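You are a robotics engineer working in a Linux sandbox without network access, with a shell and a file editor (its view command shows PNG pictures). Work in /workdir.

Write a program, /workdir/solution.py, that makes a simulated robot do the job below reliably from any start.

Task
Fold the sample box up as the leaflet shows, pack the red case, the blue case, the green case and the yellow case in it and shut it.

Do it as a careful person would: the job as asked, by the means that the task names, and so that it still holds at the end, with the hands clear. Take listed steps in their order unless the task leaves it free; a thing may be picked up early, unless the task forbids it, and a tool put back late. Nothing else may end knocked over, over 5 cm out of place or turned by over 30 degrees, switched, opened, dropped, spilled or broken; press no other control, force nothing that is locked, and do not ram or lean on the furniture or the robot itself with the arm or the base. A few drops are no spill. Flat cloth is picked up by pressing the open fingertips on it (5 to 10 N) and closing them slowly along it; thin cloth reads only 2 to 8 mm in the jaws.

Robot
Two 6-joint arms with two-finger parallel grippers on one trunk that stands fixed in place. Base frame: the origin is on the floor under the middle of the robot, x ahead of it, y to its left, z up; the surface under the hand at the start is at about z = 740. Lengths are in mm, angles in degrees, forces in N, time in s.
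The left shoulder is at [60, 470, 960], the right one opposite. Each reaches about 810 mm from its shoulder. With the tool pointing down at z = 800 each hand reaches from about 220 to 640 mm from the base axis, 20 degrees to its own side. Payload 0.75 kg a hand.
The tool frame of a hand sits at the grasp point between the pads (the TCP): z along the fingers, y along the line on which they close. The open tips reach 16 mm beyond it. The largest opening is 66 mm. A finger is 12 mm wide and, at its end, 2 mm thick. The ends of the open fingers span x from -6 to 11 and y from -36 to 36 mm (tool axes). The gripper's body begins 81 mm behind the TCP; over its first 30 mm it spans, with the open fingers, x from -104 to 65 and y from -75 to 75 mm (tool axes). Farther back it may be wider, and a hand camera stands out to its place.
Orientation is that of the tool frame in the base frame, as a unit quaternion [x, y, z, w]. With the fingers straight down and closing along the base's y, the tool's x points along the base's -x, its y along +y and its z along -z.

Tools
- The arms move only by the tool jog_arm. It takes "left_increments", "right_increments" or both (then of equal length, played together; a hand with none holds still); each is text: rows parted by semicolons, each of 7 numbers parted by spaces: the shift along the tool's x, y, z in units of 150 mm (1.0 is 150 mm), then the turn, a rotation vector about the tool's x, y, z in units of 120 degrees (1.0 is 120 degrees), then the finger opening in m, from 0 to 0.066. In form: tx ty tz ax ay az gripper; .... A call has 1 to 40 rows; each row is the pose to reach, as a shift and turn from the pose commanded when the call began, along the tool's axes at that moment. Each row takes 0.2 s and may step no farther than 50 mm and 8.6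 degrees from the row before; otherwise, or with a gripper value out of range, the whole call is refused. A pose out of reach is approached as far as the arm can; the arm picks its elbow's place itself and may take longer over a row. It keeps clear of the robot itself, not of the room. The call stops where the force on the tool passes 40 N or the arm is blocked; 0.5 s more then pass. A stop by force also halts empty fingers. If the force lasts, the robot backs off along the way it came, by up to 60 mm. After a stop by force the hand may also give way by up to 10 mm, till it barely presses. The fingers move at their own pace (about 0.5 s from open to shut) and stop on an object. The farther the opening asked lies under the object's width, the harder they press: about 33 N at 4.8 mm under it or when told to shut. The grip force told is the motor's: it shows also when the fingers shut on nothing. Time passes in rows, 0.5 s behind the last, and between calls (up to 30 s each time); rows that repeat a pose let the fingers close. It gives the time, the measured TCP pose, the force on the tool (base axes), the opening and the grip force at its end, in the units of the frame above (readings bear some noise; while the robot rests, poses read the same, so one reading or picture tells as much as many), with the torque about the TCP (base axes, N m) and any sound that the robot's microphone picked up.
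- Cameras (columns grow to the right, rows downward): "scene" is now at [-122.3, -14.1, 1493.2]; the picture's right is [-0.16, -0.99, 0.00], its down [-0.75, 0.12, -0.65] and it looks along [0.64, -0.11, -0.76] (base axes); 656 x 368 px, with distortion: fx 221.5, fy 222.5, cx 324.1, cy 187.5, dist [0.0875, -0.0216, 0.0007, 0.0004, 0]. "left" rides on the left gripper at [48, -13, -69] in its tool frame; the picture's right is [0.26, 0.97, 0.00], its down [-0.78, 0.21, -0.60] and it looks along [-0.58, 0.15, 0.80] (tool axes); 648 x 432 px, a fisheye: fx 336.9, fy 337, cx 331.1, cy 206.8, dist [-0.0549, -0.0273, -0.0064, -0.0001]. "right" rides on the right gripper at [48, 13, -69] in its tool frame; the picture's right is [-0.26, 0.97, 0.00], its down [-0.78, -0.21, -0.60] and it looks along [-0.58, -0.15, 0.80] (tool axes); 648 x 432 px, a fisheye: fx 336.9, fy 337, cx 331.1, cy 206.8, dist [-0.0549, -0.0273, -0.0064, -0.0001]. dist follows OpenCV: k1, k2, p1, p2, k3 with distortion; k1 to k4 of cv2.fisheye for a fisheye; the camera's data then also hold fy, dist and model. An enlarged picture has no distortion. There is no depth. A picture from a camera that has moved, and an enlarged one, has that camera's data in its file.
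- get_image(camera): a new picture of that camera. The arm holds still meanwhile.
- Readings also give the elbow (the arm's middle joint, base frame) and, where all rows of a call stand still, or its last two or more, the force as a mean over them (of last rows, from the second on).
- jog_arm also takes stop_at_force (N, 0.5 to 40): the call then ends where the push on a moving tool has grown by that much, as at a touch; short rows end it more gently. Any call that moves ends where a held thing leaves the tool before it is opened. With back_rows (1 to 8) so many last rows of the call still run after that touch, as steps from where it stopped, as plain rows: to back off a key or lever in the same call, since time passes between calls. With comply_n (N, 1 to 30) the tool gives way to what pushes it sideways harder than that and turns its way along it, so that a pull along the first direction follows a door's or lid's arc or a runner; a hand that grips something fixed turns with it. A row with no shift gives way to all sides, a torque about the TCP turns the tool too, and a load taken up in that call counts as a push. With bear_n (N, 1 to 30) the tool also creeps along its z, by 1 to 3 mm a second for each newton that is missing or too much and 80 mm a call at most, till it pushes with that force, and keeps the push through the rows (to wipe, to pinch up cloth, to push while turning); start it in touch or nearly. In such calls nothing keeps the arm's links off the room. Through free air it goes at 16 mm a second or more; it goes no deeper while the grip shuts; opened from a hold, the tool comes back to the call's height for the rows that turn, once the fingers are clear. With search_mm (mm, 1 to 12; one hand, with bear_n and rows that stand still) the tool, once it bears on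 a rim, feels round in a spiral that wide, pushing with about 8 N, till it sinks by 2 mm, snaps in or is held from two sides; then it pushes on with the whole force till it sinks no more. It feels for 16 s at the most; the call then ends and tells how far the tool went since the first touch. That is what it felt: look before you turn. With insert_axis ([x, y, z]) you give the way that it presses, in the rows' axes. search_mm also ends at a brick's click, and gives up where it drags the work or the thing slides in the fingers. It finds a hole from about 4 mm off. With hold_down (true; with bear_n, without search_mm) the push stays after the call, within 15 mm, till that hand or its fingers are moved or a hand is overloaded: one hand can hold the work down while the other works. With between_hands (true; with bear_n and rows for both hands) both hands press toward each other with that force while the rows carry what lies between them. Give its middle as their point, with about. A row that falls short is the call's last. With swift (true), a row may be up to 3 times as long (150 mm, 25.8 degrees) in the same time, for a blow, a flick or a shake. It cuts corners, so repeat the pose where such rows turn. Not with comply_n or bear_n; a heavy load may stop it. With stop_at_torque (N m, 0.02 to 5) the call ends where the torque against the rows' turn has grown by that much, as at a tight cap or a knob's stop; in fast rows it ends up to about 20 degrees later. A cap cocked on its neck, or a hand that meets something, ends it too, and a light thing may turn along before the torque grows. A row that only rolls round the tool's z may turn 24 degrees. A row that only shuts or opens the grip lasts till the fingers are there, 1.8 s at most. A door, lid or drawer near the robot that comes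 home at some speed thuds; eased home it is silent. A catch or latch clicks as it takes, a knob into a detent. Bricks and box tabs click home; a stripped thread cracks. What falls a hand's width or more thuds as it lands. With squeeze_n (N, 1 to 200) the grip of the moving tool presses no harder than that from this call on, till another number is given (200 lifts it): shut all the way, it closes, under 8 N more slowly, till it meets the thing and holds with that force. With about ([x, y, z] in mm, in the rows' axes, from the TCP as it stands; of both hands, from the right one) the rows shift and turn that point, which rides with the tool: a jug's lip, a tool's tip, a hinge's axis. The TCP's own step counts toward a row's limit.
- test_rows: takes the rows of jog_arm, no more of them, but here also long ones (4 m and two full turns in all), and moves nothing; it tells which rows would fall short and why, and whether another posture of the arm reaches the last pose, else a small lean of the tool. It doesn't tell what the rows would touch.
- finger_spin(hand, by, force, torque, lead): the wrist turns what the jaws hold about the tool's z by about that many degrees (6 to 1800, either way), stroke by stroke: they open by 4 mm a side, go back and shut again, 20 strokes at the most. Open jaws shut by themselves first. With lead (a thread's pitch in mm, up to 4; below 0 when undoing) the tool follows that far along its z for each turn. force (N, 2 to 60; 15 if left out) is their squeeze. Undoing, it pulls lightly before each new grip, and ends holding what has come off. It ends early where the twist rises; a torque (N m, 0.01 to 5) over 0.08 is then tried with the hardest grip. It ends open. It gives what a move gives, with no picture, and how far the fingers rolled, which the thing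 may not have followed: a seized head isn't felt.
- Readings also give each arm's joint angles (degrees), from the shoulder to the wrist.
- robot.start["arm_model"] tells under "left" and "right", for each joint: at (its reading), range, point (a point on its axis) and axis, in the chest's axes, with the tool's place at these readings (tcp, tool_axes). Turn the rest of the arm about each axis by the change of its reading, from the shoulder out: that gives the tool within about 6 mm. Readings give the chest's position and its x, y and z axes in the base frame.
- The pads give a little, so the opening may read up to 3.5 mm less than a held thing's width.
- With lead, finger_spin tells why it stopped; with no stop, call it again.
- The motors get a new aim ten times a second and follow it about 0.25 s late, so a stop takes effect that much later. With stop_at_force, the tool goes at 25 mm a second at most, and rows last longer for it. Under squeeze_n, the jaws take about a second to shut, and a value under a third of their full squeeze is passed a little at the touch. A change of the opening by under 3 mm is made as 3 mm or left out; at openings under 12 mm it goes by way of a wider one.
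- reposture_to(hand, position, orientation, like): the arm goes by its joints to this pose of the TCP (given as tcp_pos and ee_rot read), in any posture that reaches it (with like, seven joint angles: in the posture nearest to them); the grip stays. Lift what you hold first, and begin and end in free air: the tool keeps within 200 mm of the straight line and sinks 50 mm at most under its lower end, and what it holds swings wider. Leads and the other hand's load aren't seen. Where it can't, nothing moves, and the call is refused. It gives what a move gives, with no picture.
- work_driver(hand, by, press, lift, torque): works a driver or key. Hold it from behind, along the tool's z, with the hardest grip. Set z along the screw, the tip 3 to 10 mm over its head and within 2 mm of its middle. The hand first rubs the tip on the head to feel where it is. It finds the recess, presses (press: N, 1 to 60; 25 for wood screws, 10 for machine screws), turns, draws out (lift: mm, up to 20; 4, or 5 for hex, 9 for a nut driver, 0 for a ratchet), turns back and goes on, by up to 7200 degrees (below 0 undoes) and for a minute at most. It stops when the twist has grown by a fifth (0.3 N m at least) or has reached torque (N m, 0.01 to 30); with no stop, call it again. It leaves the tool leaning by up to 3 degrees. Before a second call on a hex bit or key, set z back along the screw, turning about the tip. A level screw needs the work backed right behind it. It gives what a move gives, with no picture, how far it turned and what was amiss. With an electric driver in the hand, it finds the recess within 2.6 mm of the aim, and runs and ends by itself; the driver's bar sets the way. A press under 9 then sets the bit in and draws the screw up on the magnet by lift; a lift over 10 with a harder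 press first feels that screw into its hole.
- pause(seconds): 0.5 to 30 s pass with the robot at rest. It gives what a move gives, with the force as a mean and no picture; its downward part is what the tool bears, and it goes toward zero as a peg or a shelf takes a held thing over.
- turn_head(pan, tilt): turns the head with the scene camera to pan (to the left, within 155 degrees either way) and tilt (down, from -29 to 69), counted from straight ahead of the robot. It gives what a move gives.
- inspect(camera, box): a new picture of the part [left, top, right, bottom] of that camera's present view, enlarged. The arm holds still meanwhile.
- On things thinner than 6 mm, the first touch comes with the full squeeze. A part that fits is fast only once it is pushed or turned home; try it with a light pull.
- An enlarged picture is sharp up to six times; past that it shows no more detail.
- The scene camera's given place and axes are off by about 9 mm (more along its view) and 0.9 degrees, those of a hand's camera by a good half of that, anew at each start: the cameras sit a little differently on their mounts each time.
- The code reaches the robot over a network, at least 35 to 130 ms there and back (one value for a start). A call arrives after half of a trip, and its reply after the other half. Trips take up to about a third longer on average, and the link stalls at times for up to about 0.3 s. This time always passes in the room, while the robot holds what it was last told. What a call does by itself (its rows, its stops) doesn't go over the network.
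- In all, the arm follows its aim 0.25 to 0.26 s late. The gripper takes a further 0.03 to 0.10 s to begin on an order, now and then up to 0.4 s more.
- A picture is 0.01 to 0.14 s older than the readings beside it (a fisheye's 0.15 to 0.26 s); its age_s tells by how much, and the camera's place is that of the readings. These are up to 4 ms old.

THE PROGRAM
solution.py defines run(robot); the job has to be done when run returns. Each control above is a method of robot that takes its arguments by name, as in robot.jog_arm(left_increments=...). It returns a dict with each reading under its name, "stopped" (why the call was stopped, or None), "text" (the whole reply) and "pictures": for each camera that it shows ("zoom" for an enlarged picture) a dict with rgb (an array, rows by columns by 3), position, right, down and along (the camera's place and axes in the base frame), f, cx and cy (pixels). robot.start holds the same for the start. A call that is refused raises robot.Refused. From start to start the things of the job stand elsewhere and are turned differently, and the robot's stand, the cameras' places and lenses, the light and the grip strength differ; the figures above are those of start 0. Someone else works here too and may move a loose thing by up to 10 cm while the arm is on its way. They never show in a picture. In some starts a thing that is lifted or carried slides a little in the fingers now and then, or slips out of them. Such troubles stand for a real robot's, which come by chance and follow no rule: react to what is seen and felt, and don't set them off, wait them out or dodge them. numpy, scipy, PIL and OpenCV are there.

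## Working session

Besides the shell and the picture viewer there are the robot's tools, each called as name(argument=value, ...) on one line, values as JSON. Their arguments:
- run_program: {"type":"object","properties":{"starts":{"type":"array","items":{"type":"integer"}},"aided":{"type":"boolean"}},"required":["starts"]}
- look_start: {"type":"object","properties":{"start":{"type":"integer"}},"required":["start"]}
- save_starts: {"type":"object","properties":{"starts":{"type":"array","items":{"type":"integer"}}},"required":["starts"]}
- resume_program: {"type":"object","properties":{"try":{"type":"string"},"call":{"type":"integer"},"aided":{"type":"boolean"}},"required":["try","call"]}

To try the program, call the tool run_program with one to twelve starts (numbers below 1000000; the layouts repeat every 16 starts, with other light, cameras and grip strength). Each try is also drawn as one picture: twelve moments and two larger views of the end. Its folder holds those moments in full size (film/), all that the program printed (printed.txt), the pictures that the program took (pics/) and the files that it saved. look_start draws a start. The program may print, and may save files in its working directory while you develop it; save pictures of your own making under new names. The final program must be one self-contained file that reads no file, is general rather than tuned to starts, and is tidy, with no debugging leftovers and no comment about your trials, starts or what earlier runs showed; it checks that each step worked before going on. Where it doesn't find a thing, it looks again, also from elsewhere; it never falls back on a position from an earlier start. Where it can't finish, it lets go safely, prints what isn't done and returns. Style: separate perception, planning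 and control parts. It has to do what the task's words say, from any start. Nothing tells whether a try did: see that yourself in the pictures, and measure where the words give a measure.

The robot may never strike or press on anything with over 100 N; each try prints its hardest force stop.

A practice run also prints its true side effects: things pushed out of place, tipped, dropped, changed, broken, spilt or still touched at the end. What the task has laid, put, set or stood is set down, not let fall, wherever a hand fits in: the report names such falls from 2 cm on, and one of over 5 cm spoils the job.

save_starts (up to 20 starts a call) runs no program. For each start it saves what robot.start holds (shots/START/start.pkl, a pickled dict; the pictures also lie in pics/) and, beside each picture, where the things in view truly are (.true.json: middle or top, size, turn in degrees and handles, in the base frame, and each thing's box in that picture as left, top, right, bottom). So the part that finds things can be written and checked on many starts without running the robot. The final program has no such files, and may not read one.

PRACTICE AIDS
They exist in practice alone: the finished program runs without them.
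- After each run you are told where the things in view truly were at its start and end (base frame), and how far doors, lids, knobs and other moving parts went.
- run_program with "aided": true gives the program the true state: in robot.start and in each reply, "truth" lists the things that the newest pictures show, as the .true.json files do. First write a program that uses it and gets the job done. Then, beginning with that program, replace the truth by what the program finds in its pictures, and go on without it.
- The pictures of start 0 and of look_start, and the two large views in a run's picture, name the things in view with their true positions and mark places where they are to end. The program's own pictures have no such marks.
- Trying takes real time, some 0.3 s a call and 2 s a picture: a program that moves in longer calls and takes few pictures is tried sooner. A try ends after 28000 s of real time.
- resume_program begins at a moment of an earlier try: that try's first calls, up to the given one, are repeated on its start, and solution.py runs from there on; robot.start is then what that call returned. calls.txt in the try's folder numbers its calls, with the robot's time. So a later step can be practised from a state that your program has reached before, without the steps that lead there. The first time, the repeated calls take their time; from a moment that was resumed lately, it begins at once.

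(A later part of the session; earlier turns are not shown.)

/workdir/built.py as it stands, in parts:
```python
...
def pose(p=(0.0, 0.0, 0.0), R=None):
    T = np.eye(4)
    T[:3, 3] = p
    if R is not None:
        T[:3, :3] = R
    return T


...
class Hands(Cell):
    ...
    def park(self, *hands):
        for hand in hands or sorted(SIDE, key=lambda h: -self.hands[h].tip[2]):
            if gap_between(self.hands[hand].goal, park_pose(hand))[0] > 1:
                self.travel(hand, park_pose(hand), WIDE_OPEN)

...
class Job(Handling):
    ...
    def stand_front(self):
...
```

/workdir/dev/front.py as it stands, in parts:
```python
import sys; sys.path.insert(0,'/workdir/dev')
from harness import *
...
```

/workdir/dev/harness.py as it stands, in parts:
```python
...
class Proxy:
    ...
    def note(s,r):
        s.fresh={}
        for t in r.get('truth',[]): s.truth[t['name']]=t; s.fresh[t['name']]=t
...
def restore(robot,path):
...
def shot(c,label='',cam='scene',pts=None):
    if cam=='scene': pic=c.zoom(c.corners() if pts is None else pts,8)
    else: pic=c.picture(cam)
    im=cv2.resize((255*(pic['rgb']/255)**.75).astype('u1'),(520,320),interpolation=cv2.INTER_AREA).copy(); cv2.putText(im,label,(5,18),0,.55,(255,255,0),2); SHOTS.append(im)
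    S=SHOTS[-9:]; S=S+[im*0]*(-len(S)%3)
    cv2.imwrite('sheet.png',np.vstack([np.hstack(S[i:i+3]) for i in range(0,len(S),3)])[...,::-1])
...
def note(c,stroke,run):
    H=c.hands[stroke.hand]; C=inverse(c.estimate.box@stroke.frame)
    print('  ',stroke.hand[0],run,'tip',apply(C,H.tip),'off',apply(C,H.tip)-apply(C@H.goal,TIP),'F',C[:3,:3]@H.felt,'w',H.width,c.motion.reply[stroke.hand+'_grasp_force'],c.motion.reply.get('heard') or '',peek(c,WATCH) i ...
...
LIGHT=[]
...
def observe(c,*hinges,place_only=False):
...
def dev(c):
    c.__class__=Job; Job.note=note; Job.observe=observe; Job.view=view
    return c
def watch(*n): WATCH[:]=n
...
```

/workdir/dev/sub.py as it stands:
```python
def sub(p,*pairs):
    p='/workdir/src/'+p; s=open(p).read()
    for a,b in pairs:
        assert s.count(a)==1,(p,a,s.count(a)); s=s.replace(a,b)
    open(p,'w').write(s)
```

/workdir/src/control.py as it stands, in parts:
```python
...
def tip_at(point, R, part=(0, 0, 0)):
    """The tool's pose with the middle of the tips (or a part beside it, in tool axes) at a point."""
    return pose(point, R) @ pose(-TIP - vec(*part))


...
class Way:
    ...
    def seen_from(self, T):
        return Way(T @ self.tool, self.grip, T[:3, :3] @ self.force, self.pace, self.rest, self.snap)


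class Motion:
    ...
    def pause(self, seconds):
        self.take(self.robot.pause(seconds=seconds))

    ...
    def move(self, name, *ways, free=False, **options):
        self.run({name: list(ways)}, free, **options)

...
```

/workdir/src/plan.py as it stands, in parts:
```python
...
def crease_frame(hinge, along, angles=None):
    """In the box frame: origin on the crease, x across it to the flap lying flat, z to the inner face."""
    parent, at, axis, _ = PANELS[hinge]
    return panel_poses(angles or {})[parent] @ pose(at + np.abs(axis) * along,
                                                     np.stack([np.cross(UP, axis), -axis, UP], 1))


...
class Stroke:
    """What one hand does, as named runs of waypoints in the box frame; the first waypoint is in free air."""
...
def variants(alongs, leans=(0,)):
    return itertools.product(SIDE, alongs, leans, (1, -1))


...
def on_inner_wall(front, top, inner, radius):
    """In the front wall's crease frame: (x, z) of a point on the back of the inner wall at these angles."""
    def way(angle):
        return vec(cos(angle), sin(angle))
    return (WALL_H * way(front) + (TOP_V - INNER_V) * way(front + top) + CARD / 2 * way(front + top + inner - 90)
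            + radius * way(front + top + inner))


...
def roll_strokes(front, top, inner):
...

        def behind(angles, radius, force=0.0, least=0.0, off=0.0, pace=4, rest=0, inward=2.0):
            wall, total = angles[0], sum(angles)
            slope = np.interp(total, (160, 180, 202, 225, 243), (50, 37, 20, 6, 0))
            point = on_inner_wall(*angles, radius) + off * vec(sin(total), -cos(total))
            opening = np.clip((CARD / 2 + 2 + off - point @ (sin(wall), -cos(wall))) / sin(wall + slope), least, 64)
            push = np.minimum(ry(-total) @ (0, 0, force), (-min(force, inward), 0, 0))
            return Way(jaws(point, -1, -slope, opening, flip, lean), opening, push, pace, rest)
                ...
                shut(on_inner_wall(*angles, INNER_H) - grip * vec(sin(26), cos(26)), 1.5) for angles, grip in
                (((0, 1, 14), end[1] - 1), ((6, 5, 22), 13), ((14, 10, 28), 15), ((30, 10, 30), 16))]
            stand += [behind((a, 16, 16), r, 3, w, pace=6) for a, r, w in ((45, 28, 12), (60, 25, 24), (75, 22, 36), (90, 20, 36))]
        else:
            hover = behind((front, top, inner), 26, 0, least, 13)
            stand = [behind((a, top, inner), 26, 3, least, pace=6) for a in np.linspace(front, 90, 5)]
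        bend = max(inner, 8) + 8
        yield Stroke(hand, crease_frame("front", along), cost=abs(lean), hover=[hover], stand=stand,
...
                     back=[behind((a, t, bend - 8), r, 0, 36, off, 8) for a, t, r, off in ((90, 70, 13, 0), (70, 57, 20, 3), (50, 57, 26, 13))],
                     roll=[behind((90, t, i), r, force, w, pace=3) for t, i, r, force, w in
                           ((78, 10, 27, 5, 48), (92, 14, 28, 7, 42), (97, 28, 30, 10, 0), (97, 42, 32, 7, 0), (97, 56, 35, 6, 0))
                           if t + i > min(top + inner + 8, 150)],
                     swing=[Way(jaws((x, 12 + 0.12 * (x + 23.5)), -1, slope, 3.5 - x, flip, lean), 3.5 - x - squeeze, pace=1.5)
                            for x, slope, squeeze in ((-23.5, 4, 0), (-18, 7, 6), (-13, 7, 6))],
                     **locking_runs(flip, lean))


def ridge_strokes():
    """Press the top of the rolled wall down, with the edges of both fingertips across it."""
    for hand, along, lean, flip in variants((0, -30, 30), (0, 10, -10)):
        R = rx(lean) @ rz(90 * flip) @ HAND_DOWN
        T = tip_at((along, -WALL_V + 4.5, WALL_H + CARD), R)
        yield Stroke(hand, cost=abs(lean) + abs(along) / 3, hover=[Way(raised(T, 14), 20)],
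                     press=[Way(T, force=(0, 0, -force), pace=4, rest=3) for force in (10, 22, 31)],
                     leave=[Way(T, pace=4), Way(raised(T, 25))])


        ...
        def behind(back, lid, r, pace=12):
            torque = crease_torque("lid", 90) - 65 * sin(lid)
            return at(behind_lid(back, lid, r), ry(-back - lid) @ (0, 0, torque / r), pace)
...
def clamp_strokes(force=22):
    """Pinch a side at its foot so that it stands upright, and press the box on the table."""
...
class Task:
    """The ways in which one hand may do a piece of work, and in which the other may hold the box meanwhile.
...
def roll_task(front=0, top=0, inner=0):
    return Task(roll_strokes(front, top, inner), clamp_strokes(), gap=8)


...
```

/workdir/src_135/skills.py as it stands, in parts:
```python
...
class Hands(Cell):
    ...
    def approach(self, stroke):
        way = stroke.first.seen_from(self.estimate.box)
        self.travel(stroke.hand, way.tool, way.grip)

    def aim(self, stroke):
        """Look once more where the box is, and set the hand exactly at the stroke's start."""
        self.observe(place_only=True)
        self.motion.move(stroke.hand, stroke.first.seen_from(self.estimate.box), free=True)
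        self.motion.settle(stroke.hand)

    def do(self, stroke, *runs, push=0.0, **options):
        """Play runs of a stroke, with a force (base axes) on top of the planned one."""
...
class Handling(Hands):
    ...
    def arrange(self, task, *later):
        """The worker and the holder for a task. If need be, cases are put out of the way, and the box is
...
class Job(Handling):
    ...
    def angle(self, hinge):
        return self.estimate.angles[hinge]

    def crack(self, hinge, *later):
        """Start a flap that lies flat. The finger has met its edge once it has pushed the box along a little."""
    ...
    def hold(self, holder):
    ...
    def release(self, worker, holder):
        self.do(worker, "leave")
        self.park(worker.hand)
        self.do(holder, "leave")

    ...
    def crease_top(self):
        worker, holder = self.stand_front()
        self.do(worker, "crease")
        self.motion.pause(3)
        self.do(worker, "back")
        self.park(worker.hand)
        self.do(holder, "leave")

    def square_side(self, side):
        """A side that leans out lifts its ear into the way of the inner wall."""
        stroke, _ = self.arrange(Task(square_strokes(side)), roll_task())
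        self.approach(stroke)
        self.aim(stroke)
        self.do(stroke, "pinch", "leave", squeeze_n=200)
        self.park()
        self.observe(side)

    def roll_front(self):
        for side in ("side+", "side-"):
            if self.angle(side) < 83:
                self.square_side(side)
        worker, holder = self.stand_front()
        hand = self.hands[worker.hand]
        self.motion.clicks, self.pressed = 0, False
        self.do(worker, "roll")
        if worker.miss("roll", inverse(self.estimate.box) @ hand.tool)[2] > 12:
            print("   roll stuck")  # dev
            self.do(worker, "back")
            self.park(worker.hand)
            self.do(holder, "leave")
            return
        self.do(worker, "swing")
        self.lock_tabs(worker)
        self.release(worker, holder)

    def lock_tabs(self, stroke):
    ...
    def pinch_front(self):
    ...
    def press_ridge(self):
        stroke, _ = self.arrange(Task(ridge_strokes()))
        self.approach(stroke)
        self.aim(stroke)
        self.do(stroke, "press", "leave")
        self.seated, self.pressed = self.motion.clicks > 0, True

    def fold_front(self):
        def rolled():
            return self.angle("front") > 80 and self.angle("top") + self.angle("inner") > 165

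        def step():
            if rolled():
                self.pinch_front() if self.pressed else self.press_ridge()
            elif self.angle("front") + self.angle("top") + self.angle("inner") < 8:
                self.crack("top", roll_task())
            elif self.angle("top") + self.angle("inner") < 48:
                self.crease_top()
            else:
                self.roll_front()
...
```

```bash
cd /workdir/runs; cat $(ls -d 1*_start* | tail -1)/out.txt | cut -c1-220
```

```text
   l reach tip [ 8.8 -0.5  6.3] off [-1.1 -0.5 -1. ] F [-2.3  3.3 -0.6] w 36.1 0.0  
   l pinch tip [-0.2 -0.   6.5] off [-0.1 -0.  -0. ] F [ 3.4 -3.5  0. ] w 1.9 29.9  
   l press tip [-0.9  1.3  5.2] off [-0.7  1.3  1.3] F [-1.   1.5 20.1] w 2.2 16.3  
   r stand tip [-0.2 -0.5 54.6] off [-0.5 -0.5 -0.9] F [3.  0.4 2.7] w 36.4 0.0  
   r crease tip [-5.1 -0.5 51.9] off [ 0.1 -0.5 -0.1] F [ 5.6 -1.9  4. ] w 36.4 0.1  [90.7, 21.3, 20.3, [349.0, -57.0]]
   r crease tip [-9.5 -0.3 47.6] off [-0.8 -0.3  1.6] F [ 3.6 -2.   7.8] w 36.9 1.6  [90.7, 32.2, 23.3, [349.0, -57.0]]
   r crease tip [-12.2  -0.6  41.4] off [-3.9 -0.6  0.1] F [1.4 0.2 8.7] w 35.2 4.4  [90.6, 49.5, 23.7, [349.0, -57.0]]
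   r crease tip [-9.1 -0.7 42.7] off [-4.2 -0.7  0.3] F [ 3.3 -0.1  9.2] w 22.8 3.0  [90.6, 59.9, 18.8, [349.0, -57.0]]
   r crease tip [-8.1 -0.9 42.7] off [-3.9 -0.9  0.8] F [-1.   2.8 10.9] w 19.6 5.7  [89.6, 69.0, 21.2, [349.0, -57.0]]
   r bear tip [-8.5 -0.9 42.4] off [-4.3 -0.9  3.7] F [ 6.4 -0.6 15. ] w 19.3 5.6  [90.0, 69.9, 20.4, [349.0, -57.0]]
   r bear tip [-8.5 -0.9 42.2] off [-4.4 -0.9  3.5] F [ 4.8  0.2 17.5] w 19.6 6.3  [90.0, 70.3, 20.8, [349.0, -57.0]]
   r bear tip [-8.4 -0.8 41.7] off [-4.3 -0.8  3. ] F [ 3.2  0.8 17.8] w 19.6 5.9  [89.7, 71.9, 21.5, [349.0, -57.0]]
   r bear tip [-8.3 -0.9 41.3] off [-4.1 -0.9  2.5] F [ 4.7  1.9 19.3] w 19.6 5.9  [89.4, 73.2, 22.3, [349.0, -57.0]]
   r bear tip [-7.9 -0.7 40.5] off [-3.7 -0.7  1.8] F [ 1.   1.9 20.6] w 19.3 10.8  [88.8, 75.3, 24.2, [349.0, -57.0]]
   r bear tip [-7.6 -0.8 40.1] off [-3.4 -0.8  1.4] F [-1.6  3.3 20. ] w 19.3 10.1  [88.4, 76.9, 25.2, [349.0, -57.0]]
   r back tip [41.9 -0.2 55.8] off [-0.1 -0.2  0.5] F [-1.6  1.4 -1.2] w 40.4 0.1  
   l leave tip [ 3.2  0.6 56.2] off [1.4 0.6 1.3] F [-0.6 -0.4 -0.7] w 20.2 0.0  
sync 413 [353. -54.  -2.] err [3.  0.2 0. ]  inner:13/11 top:42/46 fe-:83/84 front:52/51 fe+:82/83 side-:84/86 side+:87/85
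CHECKPOINT end call 413
```

```bash
cd /workdir; python3 - <<'E'
import sys; sys.path.insert(0,'/workdir/dev')
from sub import sub
sub('plan.py',(''', inward=2.0, flattest=0):''',''', inward=2.0):'''),
('''            slope = max(np.interp(total, (160, 180, 202, 225, 243), (50, 37, 20, 6, 0)), flattest)
''','''            slope = np.interp(total, (160, 180, 202, 225, 243), (50, 37, 20, 6, 0))
'''),
('''                     crease=[behind((90, a, bend), r, force, w, pace=3, rest=1, inward=a / 12, flattest=30) for a, r, force, w in
                             ((30, 20, 8, 36), (45, 19, 8, 36), (60, 15, 9, 32), (70, 7, 10, 0), (84, 5, 13, 0)) if a > min(top, 50)],
                     bear=[behind((90, 97, bend + 6), 5, 15, pace=3, rest=2, inward=7, flattest=30)],
''','''                     crease=[behind((90, a, max(i, inner + 8)), r, force, w, pace=3, rest=1, inward=min(a / 12, 6)) for a, i, r, force, w in
                             ((30, 16, 20, 8, 36), (45, 16, 19, 8, 36), (60, 16, 16, 9, 34), (74, 16, 13, 11, 0), (88, 18, 11, 14, 0),
                              (97, 24, 11, 17, 0), (97, 36, 11, 20, 0), (97, 48, 11, 24, 0), (97, 60, 11, 30, 0)) if a > min(top, 70)],
'''))
E
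cat > solution.py <<'E'
import sys; sys.path.insert(0,'/workdir/dev')
from harness import *
@guarded
def run(robot):
    c=dev(restore(robot,'136_start99/cp_365.pkl')); LIGHT.append(1)
    w,h=c.stand_front(); watch('front','top','inner')
    for k in range(len(w.runs['crease'])):
        c.motion.move(w.hand,w.runs['crease'][k].seen_from(c.estimate.box)); note(c,w,'crease')
    c.motion.pause(3)
    watch(); c.do(w,'back'); c.park(w.hand); c.do(h,'leave'); c.park(); c.observe('front','top','inner')
E
cd runs; for r in 117_* 124_* 132_* 136_*; do echo -n "$r "; grep -A8 " crease tip" $r/out.txt | grep -m1 "crease tip" | cut -c12-90 | tr '\n' ' '; grep -A8 " crease tip" $r/out.txt | grep -m1 "^sync" | grep -o "\(top\|inner\):[-0-9/]*" | sort -r | tr '\n' ' '; echo; done
```

```text
117_start58  tip [-7.4 -1.2 35.4] off [-0.5 -1.2 -1.8] F [-1.7  2.9  9. ] w 23.4 8.5   top:63/50 inner:2/16 
117_start60  tip [-6.1 -1.1 34.2] off [ 0.8 -1.1 -2.9] F [-3.3  2.9  6.1] w 22.9 9.8   top:66/50 inner:9/28 
117_start61  tip [-7.7 -0.2 35. ] off [-0.8 -0.2 -2.1] F [-1.3  3.9  8.9] w 23.0 8.2   top:63/49 inner:3/18 
117_start63  tip [-8.2 -1.7 34.8] off [-1.3 -1.7 -2.3] F [-2.4  2.8  8.4] w 22.8 6.9   top:49/48 inner:20/20 
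117_start78  tip [-6.9 -2.5 35.4] off [-0.  -2.5 -1.7] F [-3.4  3.2  9.8] w 22.5 6.5   top:56/50 inner:10/16 
124_start64  tip [-7.8 -2.1 37. ] off [-1.  -2.1 -0.1] F [-0.7  0.8 12.2] w 22.7 6.1   top:51/54 inner:9/8 
124_start65  tip [-9.   0.7 37.7] off [-2.2  0.7  0.6] F [-5.4  2.7  9.2] w 22.8 6.7   top:53/47 inner:8/16 
124_start66  tip [-6.8 -0.7 33.9] off [ 0.  -0.7 -3.2] F [-4.2  2.9  8.5] w 22.5 8.0   top:61/43 inner:9/28 
124_start67  tip [-5.7 -0.1 39.4] off [ 1.2 -0.1  2.3] F [ 1.3  0.7 15.5] w 24.2 6.7   top:51/53 inner:4/5 
124_start68  tip [-7.9 -0.9 36.4] off [-1.  -0.9 -0.7] F [-1.5  1.5 10.3] w 22.9 8.2   top:50/49 inner:15/16 
124_start69  tip [-9.  -0.5 35.7] off [-2.1 -0.5 -1.5] F [-3.4  4.8  8.3] w 22.8 7.9   top:39/48 inner:27/20 
124_start70  tip [-7.3 -1.4 38.1] off [-0.4 -1.4  1. ] F [ 1.1  0.9 14.2] w 23.7 6.7   top:48/49 inner:15/13 
124_start71  tip [-6.4 -0.9 35.9] off [ 0.4 -0.9 -1.3] F [-0.3  1.4 13.5] w 24.1 10.0   top:61/44 inner:11/30 
132_start72  tip [-9.9 -3.3 34.4] off [-3.  -3.3 -2.7] F [1.3 3.  7.5] w 22.2 3.7   top:64/56 inner:3/12 
132_start73  tip [-10.   -5.2  32.2] off [-3.2 -5.2 -5. ] F [-0.7  1.8  6.5] w 22.4 3.8   top:71/55 inner:3/19 
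132_start74  tip [-10.6  -8.2  32.5] off [-3.8 -8.2 -4.6] F [3.  1.  5.6] w 20.9 5.9   top:49/57 inner:20/14 
132_start75  tip [-8.4 -1.1 37.2] off [-1.6 -1.1  0.1] F [0.3 3.4 7. ] w 22.2 6.3   top:61/54 inner:1/8 
132_start76  tip [-8.  -1.4 34.3] off [-1.2 -1.4 -2.8] F [0.6 2.6 5.5] w 22.4 3.4   top:57/52 inner:10/16 
132_start77  tip [-9.9 -0.9 36.6] off [-3.1 -0.9 -0.5] F [0.8 3.8 8.7] w 22.3 3.3   top:60/50 inner:5/16 
132_start79  tip [-11.3  -3.4  33.8] off [-4.5 -3.4 -3.3] F [2.4 3.2 5.2] w 22.6 4.6   top:68/48 inner:0/21 
132_start94  tip [-8.5 -0.2 34.9] off [-1.7 -0.2 -2.3] F [-0.1  3.7  7.8] w 22.2 4.6   top:63/52 inner:3/14 
136_start101  tip [-13.8  -7.5  32. ] off [-6.9 -7.5 -5.1] F [2.9 1.4 7.9] w 22.8 3.3   top:58/56 inner:12/14 
136_start103  tip [-11.2  -0.8  38.4] off [-4.4 -0.8  1.2] F [ 1.9  0.9 10.3] w 23.7 7.4   top:44/42 inner:16/18 
136_start104  tip [-11.4  -1.9  36.1] off [-4.5 -1.9 -1.1] F [2.8 0.2 5.4] w 20.0 3.2   top:61/49 inner:7/21 
136_start96  tip [-9.8 -6.7 32.1] off [-3.  -6.7 -5.1] F [1.2 2.  4.9] w 21.6 2.1   top:55/55 inner:19/18 
136_start99  tip [-11.2  -1.2  37.9] off [-4.4 -1.2  0.8] F [ 3.8 -0.5  7.8] w 22.5 6.3   top:38/43 inner:22/18 
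```

resume_program(try="136_start99", call=365, aided=true)

```text
start 99: the program ran to its end; ended at 766 s after 45 calls; force stops 0; side effects: none; picture: runs/138_start99/film.png
truly, at the start (base frame, mm): sample box middle [318.0, -70.0, 741.0], turned 12.0 degrees; red case middle [396.0, -299.0, 749.0], turned 48.0 degrees; sample box inside top [317.0, -68.0, 743.0], turned 12.0 degrees; blue case middle [315.0, -323.0, 749.0], turned -133.0 degrees; green case middle [308.0, 295.0, 749.0], turned 113.0 degrees; yellow case middle [446.0, 325.0, 749.0], turned 104.0 degrees; sample box inner wall middle [350.0, -217.0, 741.0], turned to 0.0 degrees (shut 90.0, open 0.0); sample box wall top middle [345.0, -192.0, 741.0], turned to -0.0 degrees (shut 90.0, open 0.0); sample box front wall middle [339.0, -167.0, 741.0], turned to -0.0 degrees (shut 90.0, open 0.0); sample box right front ear middle [451.0, -144.0, 741.0], turned to -0.0 degrees (shut 90.0, open 0.0); sample box back wall middle [296.0, 27.0, 741.0], turned to -0.0 degrees (shut 90.0, open 0.0); sample box lid middle [276.0, 119.0, 741.0], turned to 0.0 degrees (shut 90.0, open 0.0); sample box left back ear middle [185.0, 2.0, 741.0], turned to 0.0 degrees (shut 90.0, open 0.0); sample box left lid wing middle [174.0, 99.0, 741.0], turned to 0.0 degrees (shut 90.0, open 0.0); sample box right back ear middle [408.0, 51.0, 741.0], turned to 0.0 degrees (shut 90.0, open 0.0); sample box right lid wing middle [377.0, 144.0, 741.0], turned to 0.0 degrees (shut 90.0, open 0.0)
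truly, at the end (base frame, mm): sample box middle [349.0, -57.0, 741.0], turned -2.0 degrees; red case middle [371.0, -504.0, 749.0], turned 1.0 degrees; sample box inside top [349.0, -56.0, 743.0], turned -2.0 degrees; blue case middle [451.0, -483.0, 749.0], turned -180.0 degrees; green case middle [308.0, 295.0, 749.0], turned 113.0 degrees; yellow case middle [446.0, 325.0, 749.0], turned 104.0 degrees; sample box lid flap middle [357.0, 225.0, 742.0], turned to 0.4 degrees (shut 90.0, open 0.0); sample box wall top middle [347.0, -161.0, 780.0], turned to 57.4 degrees (shut 90.0, open 0.0); sample box inner wall middle [347.0, -145.0, 800.0], turned to 22.2 degrees (shut 90.0, open 0.0); sample box front wall middle [347.0, -148.0, 759.0], turned to 51.3 degrees (shut 90.0, open 0.0); sample box left lid wing middle [251.0, 142.0, 742.0], turned to 0.3 degrees (shut 90.0, open 0.0); sample box left front ear middle [282.0, -132.0, 766.0], turned to 83.7 degrees (shut 90.0, open 0.0); sample box lid middle [355.0, 136.0, 742.0], turned to -0.1 degrees (shut 90.0, open 0.0); sample box right front ear middle [412.0, -136.0, 766.0], turned to 83.5 degrees (shut 90.0, open 0.0); sample box right lid wing middle [459.0, 136.0, 742.0], turned to 0.4 degrees (shut 90.0, open 0.0); sample box left side middle [256.0, -55.0, 764.0], turned to 85.5 degrees (shut 90.0, open 0.0)
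truly, parts that move: sample box inner wall turns from 90 (shut) to 0 (open) degrees: 0 at the start, 0 to 44.3 on the way, 22.2 at the end; sample box wall top turns from 90 (shut) to 0 (open) degrees: -0 at the start, -0 to 98.3 on the way, 57.4 at the end; sample box front wall turns from 90 (shut) to 0 (open) degrees: -0 at the start, -0.1 to 90.7 on the way, 51.3 at the end; sample box right front ear turns from 90 (shut) to 0 (open) degrees: -0 at the start, -0 to 90.1 on the way, 83.5 at the end; sample box back wall turns from 90 (shut) to 0 (open) degrees: -0 at the start, -0 to 0.2 on the way, 0.1 at the end; sample box lid turns from 90 (shut) to 0 (open) degrees: 0 at the start, -0.1 to 0 on the way, -0.1 at the end; sample box left back ear turns from 90 (shut) to 0 (open) degrees: 0 at the start, 0 to 92.2 on the way, 92.1 at the end; sample box left lid wing turns from 90 (shut) to 0 (open) degrees: 0 at the start, 0 to 0.3 on the way, 0.3 at the end
```

```bash
cd /workdir/runs; cat $(ls -d 1*_start* | tail -1)/out.txt | cut -c1-220
```

```text
   l reach tip [10.9  0.8  5.8] off [ 1.1  0.8 -1.5] F [-2.7  2.   0.9] w 36.1 0.1  
   l pinch tip [0.6 0.4 6.9] off [0.7 0.4 0.4] F [ 3.6 -2.4 -0.7] w 1.9 30.0  
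   l press tip [0.2 0.6 6. ] off [0.4 0.6 2.1] F [-0.5  0.3 18.6] w 2.2 15.5  
   r stand tip [ 0.5 -0.5 54.9] off [ 0.2 -0.5 -0.6] F [ 1.6 -0.6  1.9] w 36.4 0.1  
   r crease tip [-5.2 -0.  52.3] off [ 0.  -0.   0.2] F [ 4.8 -1.9  4.6] w 36.4 0.4  [90.7, 20.8, 20.1, [350.0, -58.0]]
   r crease tip [-10.1  -0.   47.5] off [-1.4 -0.   1.6] F [ 3.7 -1.7  7. ] w 36.9 1.4  [90.7, 31.7, 23.5, [350.0, -58.0]]
   r crease tip [-12.3  -0.3  41.4] off [-3.5 -0.3  0.4] F [ 2.1 -0.3  8.7] w 35.5 4.2  [90.6, 49.4, 23.8, [350.0, -58.0]]
   r crease tip [-12.6  -0.4  38.9] off [-4.5 -0.4 -0.8] F [1.9 0.5 8.1] w 30.1 4.7  [90.5, 64.4, 23.7, [350.0, -58.0]]
   ( stopped in row 8 (right hand): the held thing left the tool; the commanded pose is now the measured one )
   r crease tip [-9.2 -4.7 35.5] off [-2.1 -4.7 -3.4] F [-0.   1.3  4.8] w 23.8 1.6  [87.9, 90.4, 21.9, [350.0, -58.0]]
   r crease tip [-9.1 -4.8 34.4] off [-2.4 -4.8 -2.8] F [0.8 0.7 8.5] w 21.1 2.3  [87.8, 97.2, 25.5, [350.0, -57.0]]
   r crease tip [-8.7 -4.7 34. ] off [-2.6 -4.7 -2.6] F [0.9 0.4 9.9] w 19.8 3.0  [87.8, 98.0, 31.3, [350.0, -57.0]]
   r crease tip [-8.6 -4.6 33.4] off [-3.2 -4.6 -2.2] F [ 1.7 -0.8  9.4] w 18.8 5.4  [88.1, 98.3, 37.1, [350.0, -57.0]]
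   r crease tip [-8.3 -4.7 32.9] off [-3.9 -4.7 -1.8] F [ 5.1 -2.   6.9] w 16.9 8.3  [88.9, 98.1, 44.3, [350.0, -57.0]]
   r back tip [42.2 -0.8 55.3] off [ 0.2 -0.8  0. ] F [-0.2  1.8 -1.5] w 40.4 0.2  
   l leave tip [ 3.4  0.  56.2] off [1.5 0.  1.2] F [ 0.9 -0.5 -1.3] w 20.2 0.1  
sync 410 [355. -57.  -2.] err [ 2.2 -1.4  0.1]  inner:9/22 top:67/57 fe-:84/84 front:52/51 fe+:84/84 side-:85/86 side+:85/85
CHECKPOINT end call 410
```

```bash
cd /workdir; grep -n "^TIP\b\|^TIP \|TIP_HALF_WIDTH =" src/*.py; grep -n "def crease_frame" -A10 src/*.py; sed -n 145,200p src/plan.py; sed -n 575,705p src/plan.py
```

```text
src/armmodel.py:18:TIP = vec(3.55, 0.0, 16.0)
src/armmodel.py:19:TIP_HALF_WIDTH = 5.15
src/plan.py:123:def crease_frame(hinge, along, angles=None):
src/plan.py-124-    """In the box frame: origin on the crease, x across it to the flap lying flat, z to the inner face."""
src/plan.py-125-    parent, at, axis, _ = PANELS[hinge]
src/plan.py-126-    return panel_poses(angles or {})[parent] @ pose(at + np.abs(axis) * along,
src/plan.py-127-                                                     np.stack([np.cross(UP, axis), -axis, UP], 1))
src/plan.py-128-
src/plan.py-129-
src/plan.py-130-def crease_torque(hinge, angle):
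src/plan.py-131-    """N mm that it takes to fold a crease to this angle."""
src/plan.py-132-    _, _, axis, outline = PANELS[hinge]
src/plan.py-133-    return 1.1 * np.ptp(outline @ axis[:2]) * min(angle / 10, 1)
class Stroke:
    """What one hand does, as named runs of waypoints in the box frame; the first waypoint is in free air."""

    def __init__(self, hand, frame=np.eye(4), cost=0.0, **runs):
        self.hand, self.cost, self.frame = hand, cost, frame
        self.runs = {name: [way.seen_from(frame) for way in ways] for name, ways in runs.items()}
        ways = [way for run in self.runs.values() for way in run]
        self.first = ways[0]
        self.keys, opening = [(raised_to(ways[0].tool, 110), ways[0].grip)], None
        for way in ways:
            opening = opening if way.grip is None else way.grip
            mm, degrees = gap_between(self.keys[-1][0], way.tool)
            if mm > 25 or degrees > 12 or way is ways[-1] or way.force @ way.force > 50 and mm > 4:
                self.keys.append((way.tool, opening))

    def points(self):
        return np.vstack([hand_points(self.hand, T, opening) for T, opening in self.keys])

    def tree(self):
        return cKDTree(self.points)

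    def shadow(self):
        return Shadow(self.points, widest=np.vstack([hand_points(self.hand, T, WIDE_OPEN) for T, _ in self.keys]))

    def miss(self, run, tool):
        """How far the tip of a tool (box frame) is from the end of a run, along the stroke's own axes."""
        return (apply(tool, TIP) - apply(self.runs[run][-1].tool, TIP)) @ self.frame[:3, :3]

    def margin(self, boxes, room):
        """For each pose of the box: by how many mm, roughly, it may lie off before this stroke fails."""
        q = np.unwrap([joints_for(self.hand, boxes @ T) for T, _ in self.keys], axis=0, period=360)
        margin = 3 * np.minimum(q - JOINT_LOW, JOINT_HIGH - q).min((0, 2)) - 9
        reached = np.flatnonzero(margin > 0)
        if len(reached):
            margin[reached] = np.minimum(margin[reached], room.clearance(boxes[reached], self.shadow))
        return margin


def hands_apart(worker, holder):
    held = hand_points(holder.hand, holder.runs["press"][-1].tool, 0)
    return worker.tree.query(held, distance_upper_bound=60)[0].min()


def variants(alongs, leans=(0,)):
    return itertools.product(SIDE, alongs, leans, (1, -1))


def crack_strokes(hinge, width, alongs, tilt=36):
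    """Set the outer finger on the table and draw it against the edge of a flat flap. Close bit by bit while
    the inner one comes down and pins the card beside the flap; then tilt the hand about the inner one."""
    hard = (0, 0, -30)
    for hand, along, lean, flip in variants(alongs):
        def outer(beyond, slant=5.0, opening=66):
        a, b = raised_to(start, top), raised_to(goal, top)
        enough = min(0, room_at(a) - 3, room_at(b) - 3) if top == TABLE_Z + height else 0
        detours = [[pose(rz(azimuth) @ (130, 0, 0)) @ end] for azimuth in range(0, 360, 45) for end in (b, a)]
        for detour in [[]] + detours:
            corners = [a, *detour, b]
            poses = [a] + [T for pair in zip(corners, corners[1:]) for T in sweep_between(hand, *pair)]
            least = 0.0
            for T in poses:
                least = min(least, room_at(T), 20 * joint_margin(hand, T))
                if least < min(best[0], -8):
                    break
            if least >= max(enough, -8):
                return poses + [goal]
            if least > best[0]:
                best = (least, poses + [goal])
    return best[1]


def case_picks(case, opening, room_at):
    """The ways to take a case between two upright faces: the hand, the tool's pose, and that pose in a frame of the
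    case that has its x on the line of closing. room_at(hand, pose, opening) is below 0 too near to something."""
    middle = apply(case, CASE_MIDDLE)
    frames = [case @ pose(R=rz(quarter)) for quarter in (0, 90, 180, 270)]
    for lean, hand, frame in itertools.product(CASE_LEANS, SIDE, frames):
        pick = pose(middle - CASE_MIDDLE, rz(heading(frame[:, 0]))) @ case_grip(lean)
        if abs(frame[2, 0]) < 0.1 and all(joint_margin(hand, T) > 3 and room_at(hand, T, opening + 4) > 0
                                          for T in (pick, raised(pick, 65), pick @ pose((0, 0, -60)))):
            yield hand, pick, inverse(frame) @ pick


def lean_of(tool):
    return np.degrees(np.arccos(min(-tool[2, 2], 1)))


def find_case_move(picks, targets, room_at):
    """The hand and the poses of its tool that take a case to the first of the targets that any pick serves."""
    for target in targets if picks else ():
        middle, moves = apply(target, CASE_MIDDLE), []
        for (hand, pick, grip), half in itertools.product(picks, (0, 180)):
            put = pose(middle, rz(half)) @ pose(-middle) @ target @ grip
            if lean_of(put) < 56 and joint_margin(hand, put) > 4:
                swing = np.abs(joints_for(hand, put) - joints_for(hand, pick)).max()
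                margin = min(joint_margin(hand, pick), joint_margin(hand, put), 12)
                moves.append((max(lean_of(pick), lean_of(put)) + swing / 15 - margin, len(moves), hand, pick, put))
        for _, _, hand, pick, put in sorted(moves):
            if room_at(hand, put, 50) > 0 and joint_margin(hand, raised(put, 65)) > 4:
                return hand, pick, put
    return None


def free_spots(colour, box, room):
    """The places in the box that no other case takes up, this case's own first."""
    spots = [box @ packed_pose(name) for name in sorted(CASE_SPOTS, key=lambda name: name != colour)]
    return [spot for spot in spots if not room.without([colour]).near(outline_of(apply(spot, case_block()), 4), 2)]


def spare_places(colour, box, taken, room):
    """Poses at which a case lies handy, off the box and away from the taken points, the best first."""
    xy = np.array(list(itertools.product(np.arange(260, 560, 20.0), np.arange(-520, 521, 20.0))))
    away = np.minimum(cKDTree(taken).query(xy)[0],
                      distance_to_block((xy - box[:2, 3]) @ box[:2, :2], vec(-130, -150), vec(130, 280)))
    free = (away > 58) & (room.free(xy) > 70)
    for other, case in room.cases.items():
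        free &= (np.linalg.norm(xy - case[:2, 3], axis=1) > 85) | (other == colour)
    here = room.cases[colour][:2, 3]
    cost = 0.2 * np.linalg.norm(xy - here, axis=1) - np.minimum(away, 130) + 0.3 * np.abs(xy[:, 0] - 380)
    best = [k for k in np.argsort(cost) if free[k]]
    return [on_table(*xy[k], yaw) for k in best[:12] + best[12::5] for yaw in (0, 90)]


class Flap:
    """A flap that is folded up from the table: its width, the places along it to work at, the angle to
    sweep it to and the force to press it with, the least angle to rest at, and where to hold the card."""

    def __init__(self, width, alongs, end, press, enough, spots):
        self.width, self.alongs, self.end, self.press, self.enough, self.spots = width, alongs, end, press, enough, spots


ON_FLOOR = [(0, 45), (0, -45), (0, 100), (0, -100)]
ON_LID = [(0, 190), (0, 150), (0, 230), (40, 150), (-40, 150), (0, 100)]
FLAPS = {**{"side" + tag: Flap(WALL_H, (-55, 0, 55), 151, 14, 80, ON_FLOOR) for tag in "+-"},
         **{"wing" + tag: Flap(37.5, (205, 185, 225), 153, 16, 90.5, ON_LID) for tag in "+-"},
         "flap": Flap(36, (0, -45, 45), 112, 7, 58, ON_LID)}


@functools.cache
def crack_task(hinge):
    if hinge == "top":
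        return Task(crack_strokes(hinge, TOP_V - INNER_END_V, (0,)))
    return Task(crack_strokes(hinge, FLAPS[hinge].width, FLAPS[hinge].alongs))


def keeps_off(states, cases=()):
    """A test whether a stroke keeps off the box in these states, and off these cases in it."""
    return lambda stroke: (all(box_clearance(stroke.points, angles) > 10 for angles in states)
                           and all(case_clearance(stroke.points, case) > 2.5 for case in cases))


def sweep_task(hinge, angles):
    flap = FLAPS[hinge]
    return Task(sweep_strokes(hinge, flap.width, flap.alongs, max(angles[hinge], 14), flap.end, flap.press),
                hold_strokes(flap.spots, 28), keeps_off([{**angles, hinge: flap.end - 5}]), lever_cost=0.25)


def ear_task(ear, angles):
    """The back ears are turned farther, so that they rest square and let the back wall up."""
    end, height = (139, 8) if "front" in ear else (158, 26)
    return Task(ear_strokes(ear, end, angles[ear], height), hold_strokes([(0, 30), (0, -30), (0, 100), (0, -100)]),
                keeps_off([angles, {**angles, ear: 90}, {**angles, ear: end}]))


def slide_tasks(angles, cases):
    """Ways to slide the box: with one hand on the floor and one on the lid, which also turns it, or with one."""
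    clear = keeps_off([angles], cases)
    on_floor = [stroke for stroke in hold_strokes([(0, -30), (0, 30)], 12) if clear(stroke)]
    if angles["back"] > 3:
        return [Task(on_floor)]
    return [Task(on_floor, hold_strokes([(0, 190), (0, 230), (0, 150)], 12), clear, gap=35), Task(on_floor)]


@functools.cache
def roll_task(front=0, top=0, inner=0):
    return Task(roll_strokes(front, top, inner), clamp_strokes(), gap=8)


@functools.cache
def lid_task():
    return Task(lid_strokes(), wall_strokes())
```

```bash
cd /workdir; python3 - <<'E'
import sys; sys.path.insert(0,'/workdir/dev')
from sub import sub
sub('plan.py',('''def ridge_strokes():''','''def bend_strokes(front, top):
    """Crease the top of a wall that has sprung back with its inner wall bent: press on its ridge, in line
    with the wall, take the wall up by that, and press harder."""
    height = on_inner_wall(90, top, 0, 0)[1] + 1
    for hand, along, lean, flip in variants((0,), (0, 15, -15)):
        def at(wall, z, force=0.0, **how):
            T = tip_at((-6.5, 0, z), rx(lean) @ rz(90 - 90 * flip) @ HAND_DOWN)
            return Way(T, 0, (-(wall - front) / 12, 0, -force), **how).seen_from(pose(R=ry(90 - wall)))
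        yield Stroke(hand, crease_frame("front", along), cost=abs(lean), hover=[at(front, height + 18)],
                     press=[at(wall, height, 10, pace=3, rest=1) for wall in np.linspace(front, 90, 5)]
                     + [at(90, WALL_H + CARD / 2, force, pace=3, rest=4) for force in (18, 26, 33)],
                     leave=[at(90, height, 8, pace=4), at(70, height, 5, pace=4), at(front, height, pace=4), at(front, height + 25)])


def ridge_strokes():'''),
('''@functools.cache
def lid_task():''','''def bend_task(front, top):
    return Task(bend_strokes(front, top), clamp_strokes(), gap=8)


@functools.cache
def lid_task():'''))
sub('skills.py',('''    def square_side(self, side):''','''    def bend_top(self):
        worker, holder = self.arrange(bend_task(self.angle("front"), self.angle("top")), roll_task())
        self.hold(holder)
        self.approach(worker)
        self.aim(worker)
        self.made["bend"] += 1
        self.do(worker, "press")
        self.motion.pause(3)
        self.release(worker, holder)

    def square_side(self, side):'''),
('''        self.motion.clicks, self.pressed = 0, False
''','''        self.motion.clicks, self.pressed = 0, False
        self.made["roll"] += 1
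'''),
('''            if rolled():
                self.pinch_front() if self.pressed else self.press_ridge()
            elif self.angle("front") + self.angle("top") + self.angle("inner") < 8:
                self.crack("top", roll_task())
            elif self.angle("top") + self.angle("inner") < 48:
                self.crease_top()
''','''            front, bent = self.angle("front"), self.angle("top") + self.angle("inner")
            if rolled():
                self.pinch_front() if self.pressed else self.press_ridge()
            elif front + bent < 8:
                self.crack("top", roll_task())
            elif bent < 56:
                self.crease_top()
            elif front < 70 and bent > 85 and self.made["roll"] > self.made["bend"]:
                self.bend_top()
'''))
E
cat > solution.py <<'E'
import sys; sys.path.insert(0,'/workdir/dev')
from harness import *
@guarded
def run(robot):
    c=dev(restore(robot,'136_start99/cp_365.pkl')); LIGHT.append(1)
    w,h=c.stand_front(); c.do(w,'roll','swing'); c.lock_tabs(w); c.release(w,h); c.park(); c.observe('front','top','inner')
    w,h=c.arrange(bend_task(c.angle('front'),c.angle('top')),roll_task()); c.hold(h); c.approach(w); c.aim(w)
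    watch('front','top','inner')
    for run in ('press','leave'):
        for k in range(len(w.runs[run])):
            c.motion.move(w.hand,w.runs[run][k].seen_from(c.estimate.box)); note(c,w,run)
            if run=='press' and k in(0,7): shot(c,run,w.hand); shot(c,run)
    watch(); c.park(w.hand); c.do(h,'leave'); c.park(); c.observe('front','top','inner')
    c.fold_front()
E
```

```text
(no output)
```

resume_program(try="136_start99", call=365, aided=true)

```text
start 99: the program ran to its end; ended at 846 s after 100 calls; force stops 0; side effects: none; picture: runs/139_start99/film.png
truly, at the start (base frame, mm): sample box middle [318.0, -70.0, 741.0], turned 12.0 degrees; red case middle [396.0, -299.0, 749.0], turned 48.0 degrees; sample box inside top [317.0, -68.0, 743.0], turned 12.0 degrees; blue case middle [315.0, -323.0, 749.0], turned -133.0 degrees; green case middle [308.0, 295.0, 749.0], turned 113.0 degrees; yellow case middle [446.0, 325.0, 749.0], turned 104.0 degrees; sample box inner wall middle [350.0, -217.0, 741.0], turned to 0.0 degrees (shut 90.0, open 0.0); sample box wall top middle [345.0, -192.0, 741.0], turned to -0.0 degrees (shut 90.0, open 0.0); sample box front wall middle [339.0, -167.0, 741.0], turned to -0.0 degrees (shut 90.0, open 0.0); sample box right front ear middle [451.0, -144.0, 741.0], turned to -0.0 degrees (shut 90.0, open 0.0); sample box back wall middle [296.0, 27.0, 741.0], turned to -0.0 degrees (shut 90.0, open 0.0); sample box lid middle [276.0, 119.0, 741.0], turned to 0.0 degrees (shut 90.0, open 0.0); sample box left back ear middle [185.0, 2.0, 741.0], turned to 0.0 degrees (shut 90.0, open 0.0); sample box left lid wing middle [174.0, 99.0, 741.0], turned to 0.0 degrees (shut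 90.0, open 0.0); sample box right back ear middle [408.0, 51.0, 741.0], turned to 0.0 degrees (shut 90.0, open 0.0); sample box right lid wing middle [377.0, 144.0, 741.0], turned to 0.0 degrees (shut 90.0, open 0.0)
truly, at the end (base frame, mm): sample box middle [354.0, -57.0, 742.0], turned -1.0 degrees; red case middle [371.0, -504.0, 749.0], turned 1.0 degrees; sample box inside top [354.0, -55.0, 743.0], turned -1.0 degrees; blue case middle [451.0, -483.0, 749.0], turned -180.0 degrees; green case middle [308.0, 295.0, 749.0], turned 113.0 degrees; yellow case middle [446.0, 325.0, 749.0], turned 104.0 degrees; sample box lid flap middle [359.0, 226.0, 742.0], turned to 0.4 degrees (shut 90.0, open 0.0); sample box wall top middle [353.0, -131.0, 787.0], turned to 89.9 degrees (shut 90.0, open 0.0); sample box left front ear middle [290.0, -129.0, 764.0], turned to 89.6 degrees (shut 90.0, open 0.0); sample box front wall middle [353.0, -134.0, 764.0], turned to 89.4 degrees (shut 90.0, open 0.0); sample box left lid wing middle [254.0, 141.0, 742.0], turned to 0.3 degrees (shut 90.0, open 0.0); sample box inner wall middle [353.0, -127.0, 764.0], turned to 89.1 degrees (shut 90.0, open 0.0); sample box lid middle [358.0, 136.0, 742.0], turned to 0.0 degrees (shut 90.0, open 0.0); sample box right front ear middle [415.0, -131.0, 763.0], turned to 89.6 degrees (shut 90.0, open 0.0); sample box right lid wing middle [462.0, 137.0, 742.0], turned to 0.4 degrees (shut 90.0, open 0.0); sample box left side middle [263.0, -55.0, 764.0], turned to 90.5 degrees (shut 90.0, open 0.0)
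truly, parts that move: sample box inner wall turns from 90 (shut) to 0 (open) degrees: 0 at the start, 0 to 110.8 on the way, 89.1 at the end; sample box wall top turns from 90 (shut) to 0 (open) degrees: -0 at the start, -0 to 98.5 on the way, 89.9 at the end; sample box front wall turns from 90 (shut) to 0 (open) degrees: -0 at the start, -0.1 to 90.6 on the way, 89.4 at the end; sample box right front ear turns from 90 (shut) to 0 (open) degrees: -0 at the start, -0 to 90.1 on the way, 89.6 at the end; sample box back wall turns from 90 (shut) to 0 (open) degrees: -0 at the start, -0 to 0.2 on the way, -0 at the end; sample box lid turns from 90 (shut) to 0 (open) degrees: 0 at the start, -0.1 to 0 on the way, 0 at the end; sample box left back ear turns from 90 (shut) to 0 (open) degrees: 0 at the start, 0 to 92.2 on the way, 92 at the end; sample box left lid wing turns from 90 (shut) to 0 (open) degrees: 0 at the start, 0 to 0.3 on the way, 0.3 at the end
```

```bash
cd /workdir/runs; cat $(ls -d 1*_start* | tail -1)/out.txt | grep -v " l reach\| l pinch\| l leave" | cut -c1-200
```

```text
   l press tip [0.4 0.6 5. ] off [0.6 0.6 1.1] F [ 2.7 -1.8 17.3] w 2.5 13.6  
   r stand tip [-0.  -0.4 55. ] off [-0.3 -0.4 -0.4] F [ 3.3 -1.5  2.4] w 36.3 0.1  
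   ( stopped in row 32 (right hand): the held thing left the tool; the commanded pose is now the measured one )
   r roll tip [-14.1   0.4  16.4] off [-3.9  0.4  2.7] F [ 4.1 -1.1  7.4] w 27.0 3.6  
   r swing tip [-10.6   0.7  15. ] off [-5.7  0.7  0.7] F [-4.1  3.1 -3.5] w 21.1 25.1  
   r pinch tip [-5.1  0.5 17.4] off [-0.9  0.5  1.4] F [-1.9  1.2  0.5] w 8.2 27.1  
   r drag tip [-4.6 -0.9  6.5] off [-0.4 -0.9 -5.5] F [-4.9  2.7 11. ] w 9.2 7.7 click, click 
   r leave tip [-5.8  0.1 62.5] off [-1.6  0.1  0.5] F [-0.5 -0.3 -2. ] w 28.1 0.0  
sync 395 [351. -56.  -2.] err [ 0.9 -0.7 -0.8]  inner:87/97 top:91/82 fe-:94/90 front:88/89 fe+:85/90 side-:88/89 side+:92/92
   l press tip [-4.1  1.1  2.4] off [-4.1  1.1  0.9] F [-2.7  2.5 19.7] w 2.4 15.2  
   r press tip [-2.  -3.1 46.1] off [ 2.6 -3.1 -1.5] F [ 2.5 -1.   8.6] w 0.0 0.2  [90.6, 81.9, 97.1, [349.0, -58.0]]
   r press tip [-2.  -3.1 46.1] off [ 3.1 -3.1 -1.4] F [ 2.9 -0.7 10. ] w 0.0 0.1  [90.5, 81.9, 97.1, [349.0, -58.0]]
   r press tip [-2.  -3.2 46.1] off [ 3.5 -3.2 -1.4] F [ 2.8 -0.9  9.9] w 0.0 0.0  [90.5, 81.9, 97.1, [349.0, -58.0]]
   r press tip [-2.1 -3.1 46.2] off [ 3.9 -3.1 -1.2] F [ 3.5 -1.8 10.5] w 0.0 0.0  [90.5, 81.9, 97.1, [349.0, -58.0]]
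   r press tip [-2.2 -3.2 46.1] off [ 4.3 -3.2 -1.3] F [ 3.3 -2.3 11.6] w 0.0 0.1  [90.5, 81.9, 97.1, [349.0, -58.0]]
   r press tip [-2.  -3.2 45.3] off [ 4.5 -3.2 -1.2] F [ 2.9 -1.7 16.9] w 0.0 0.1  [90.6, 88.7, 90.4, [349.0, -58.0]]
   r press tip [-2.  -3.1 45.3] off [ 4.5 -3.1 -1.2] F [ 5.1 -2.1 25.7] w 0.0 0.0  [90.6, 89.6, 89.5, [349.0, -57.0]]
   r press tip [-2.1 -3.  45.4] off [ 4.4 -3.  -1.1] F [ 2.9 -1.3 28.2] w 0.0 0.2  [90.6, 89.8, 89.3, [349.0, -57.0]]
   r leave tip [-2.3 -3.3 45.2] off [ 4.2 -3.3 -2.2] F [ 2.5 -0.2  9.2] w 0.0 0.2  [90.6, 89.8, 89.2, [349.0, -57.0]]
   r leave tip [12.8 -2.5 43.4] off [ 2.7 -2.5 -3.3] F [-1.   0.7 -1.5] w 0.0 0.0  [89.4, 89.9, 89.1, [349.0, -57.0]]
   r leave tip [-5.2  0.1 47. ] off [-0.6  0.1 -0.6] F [ 2.2 -1.1  0. ] w 0.0 0.1  [89.4, 89.9, 89.2, [349.0, -57.0]]
   r leave tip [-5.3  0.6 73.6] off [-1.8  0.6  1. ] F [ 0.5  0.2 -2.2] w 0.0 0.0  [89.4, 89.9, 89.2, [349.0, -57.0]]
sync 448 [360. -55.  -1.] err [ 2.3  0.1 -0.3]  inner:84/89 top:95/90 fe-:94/90 front:88/89 fe+:85/90 side-:89/90 side+:92/92
   r press tip [ -2.6 -73.6  46.8] off [-2.6 -1.5 -1.1] F [ 1.3 -0.1 26.4] w 21.0 0.1  
   r leave tip [ -0.8 -70.4  72.9] off [-0.8  1.7  0. ] F [-0.1 -0.6 -0.5] w 21.0 0.0  
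sync 465 [360. -56.  -1.] err [ 2.3 -0.3 -0.3]  inner:81/89 top:98/90 fe-:94/90 front:88/89 fe+:85/90 side-:89/90 side+:92/92
CHECKPOINT end call 465
```

```bash
cd /workdir; python3 - <<'E'
s=open('solution.py').read()
s=s.replace("c.do(w,'roll','swing'); c.lock_tabs(w);","c.do(w,'roll','swing','pinch',push=14*UP); c.motion.pause(4);")
s=s.replace("    c.fold_front()","    c.fold_front()")
open('solution.py','w').write(s)
E
```

```text
(no output)
```

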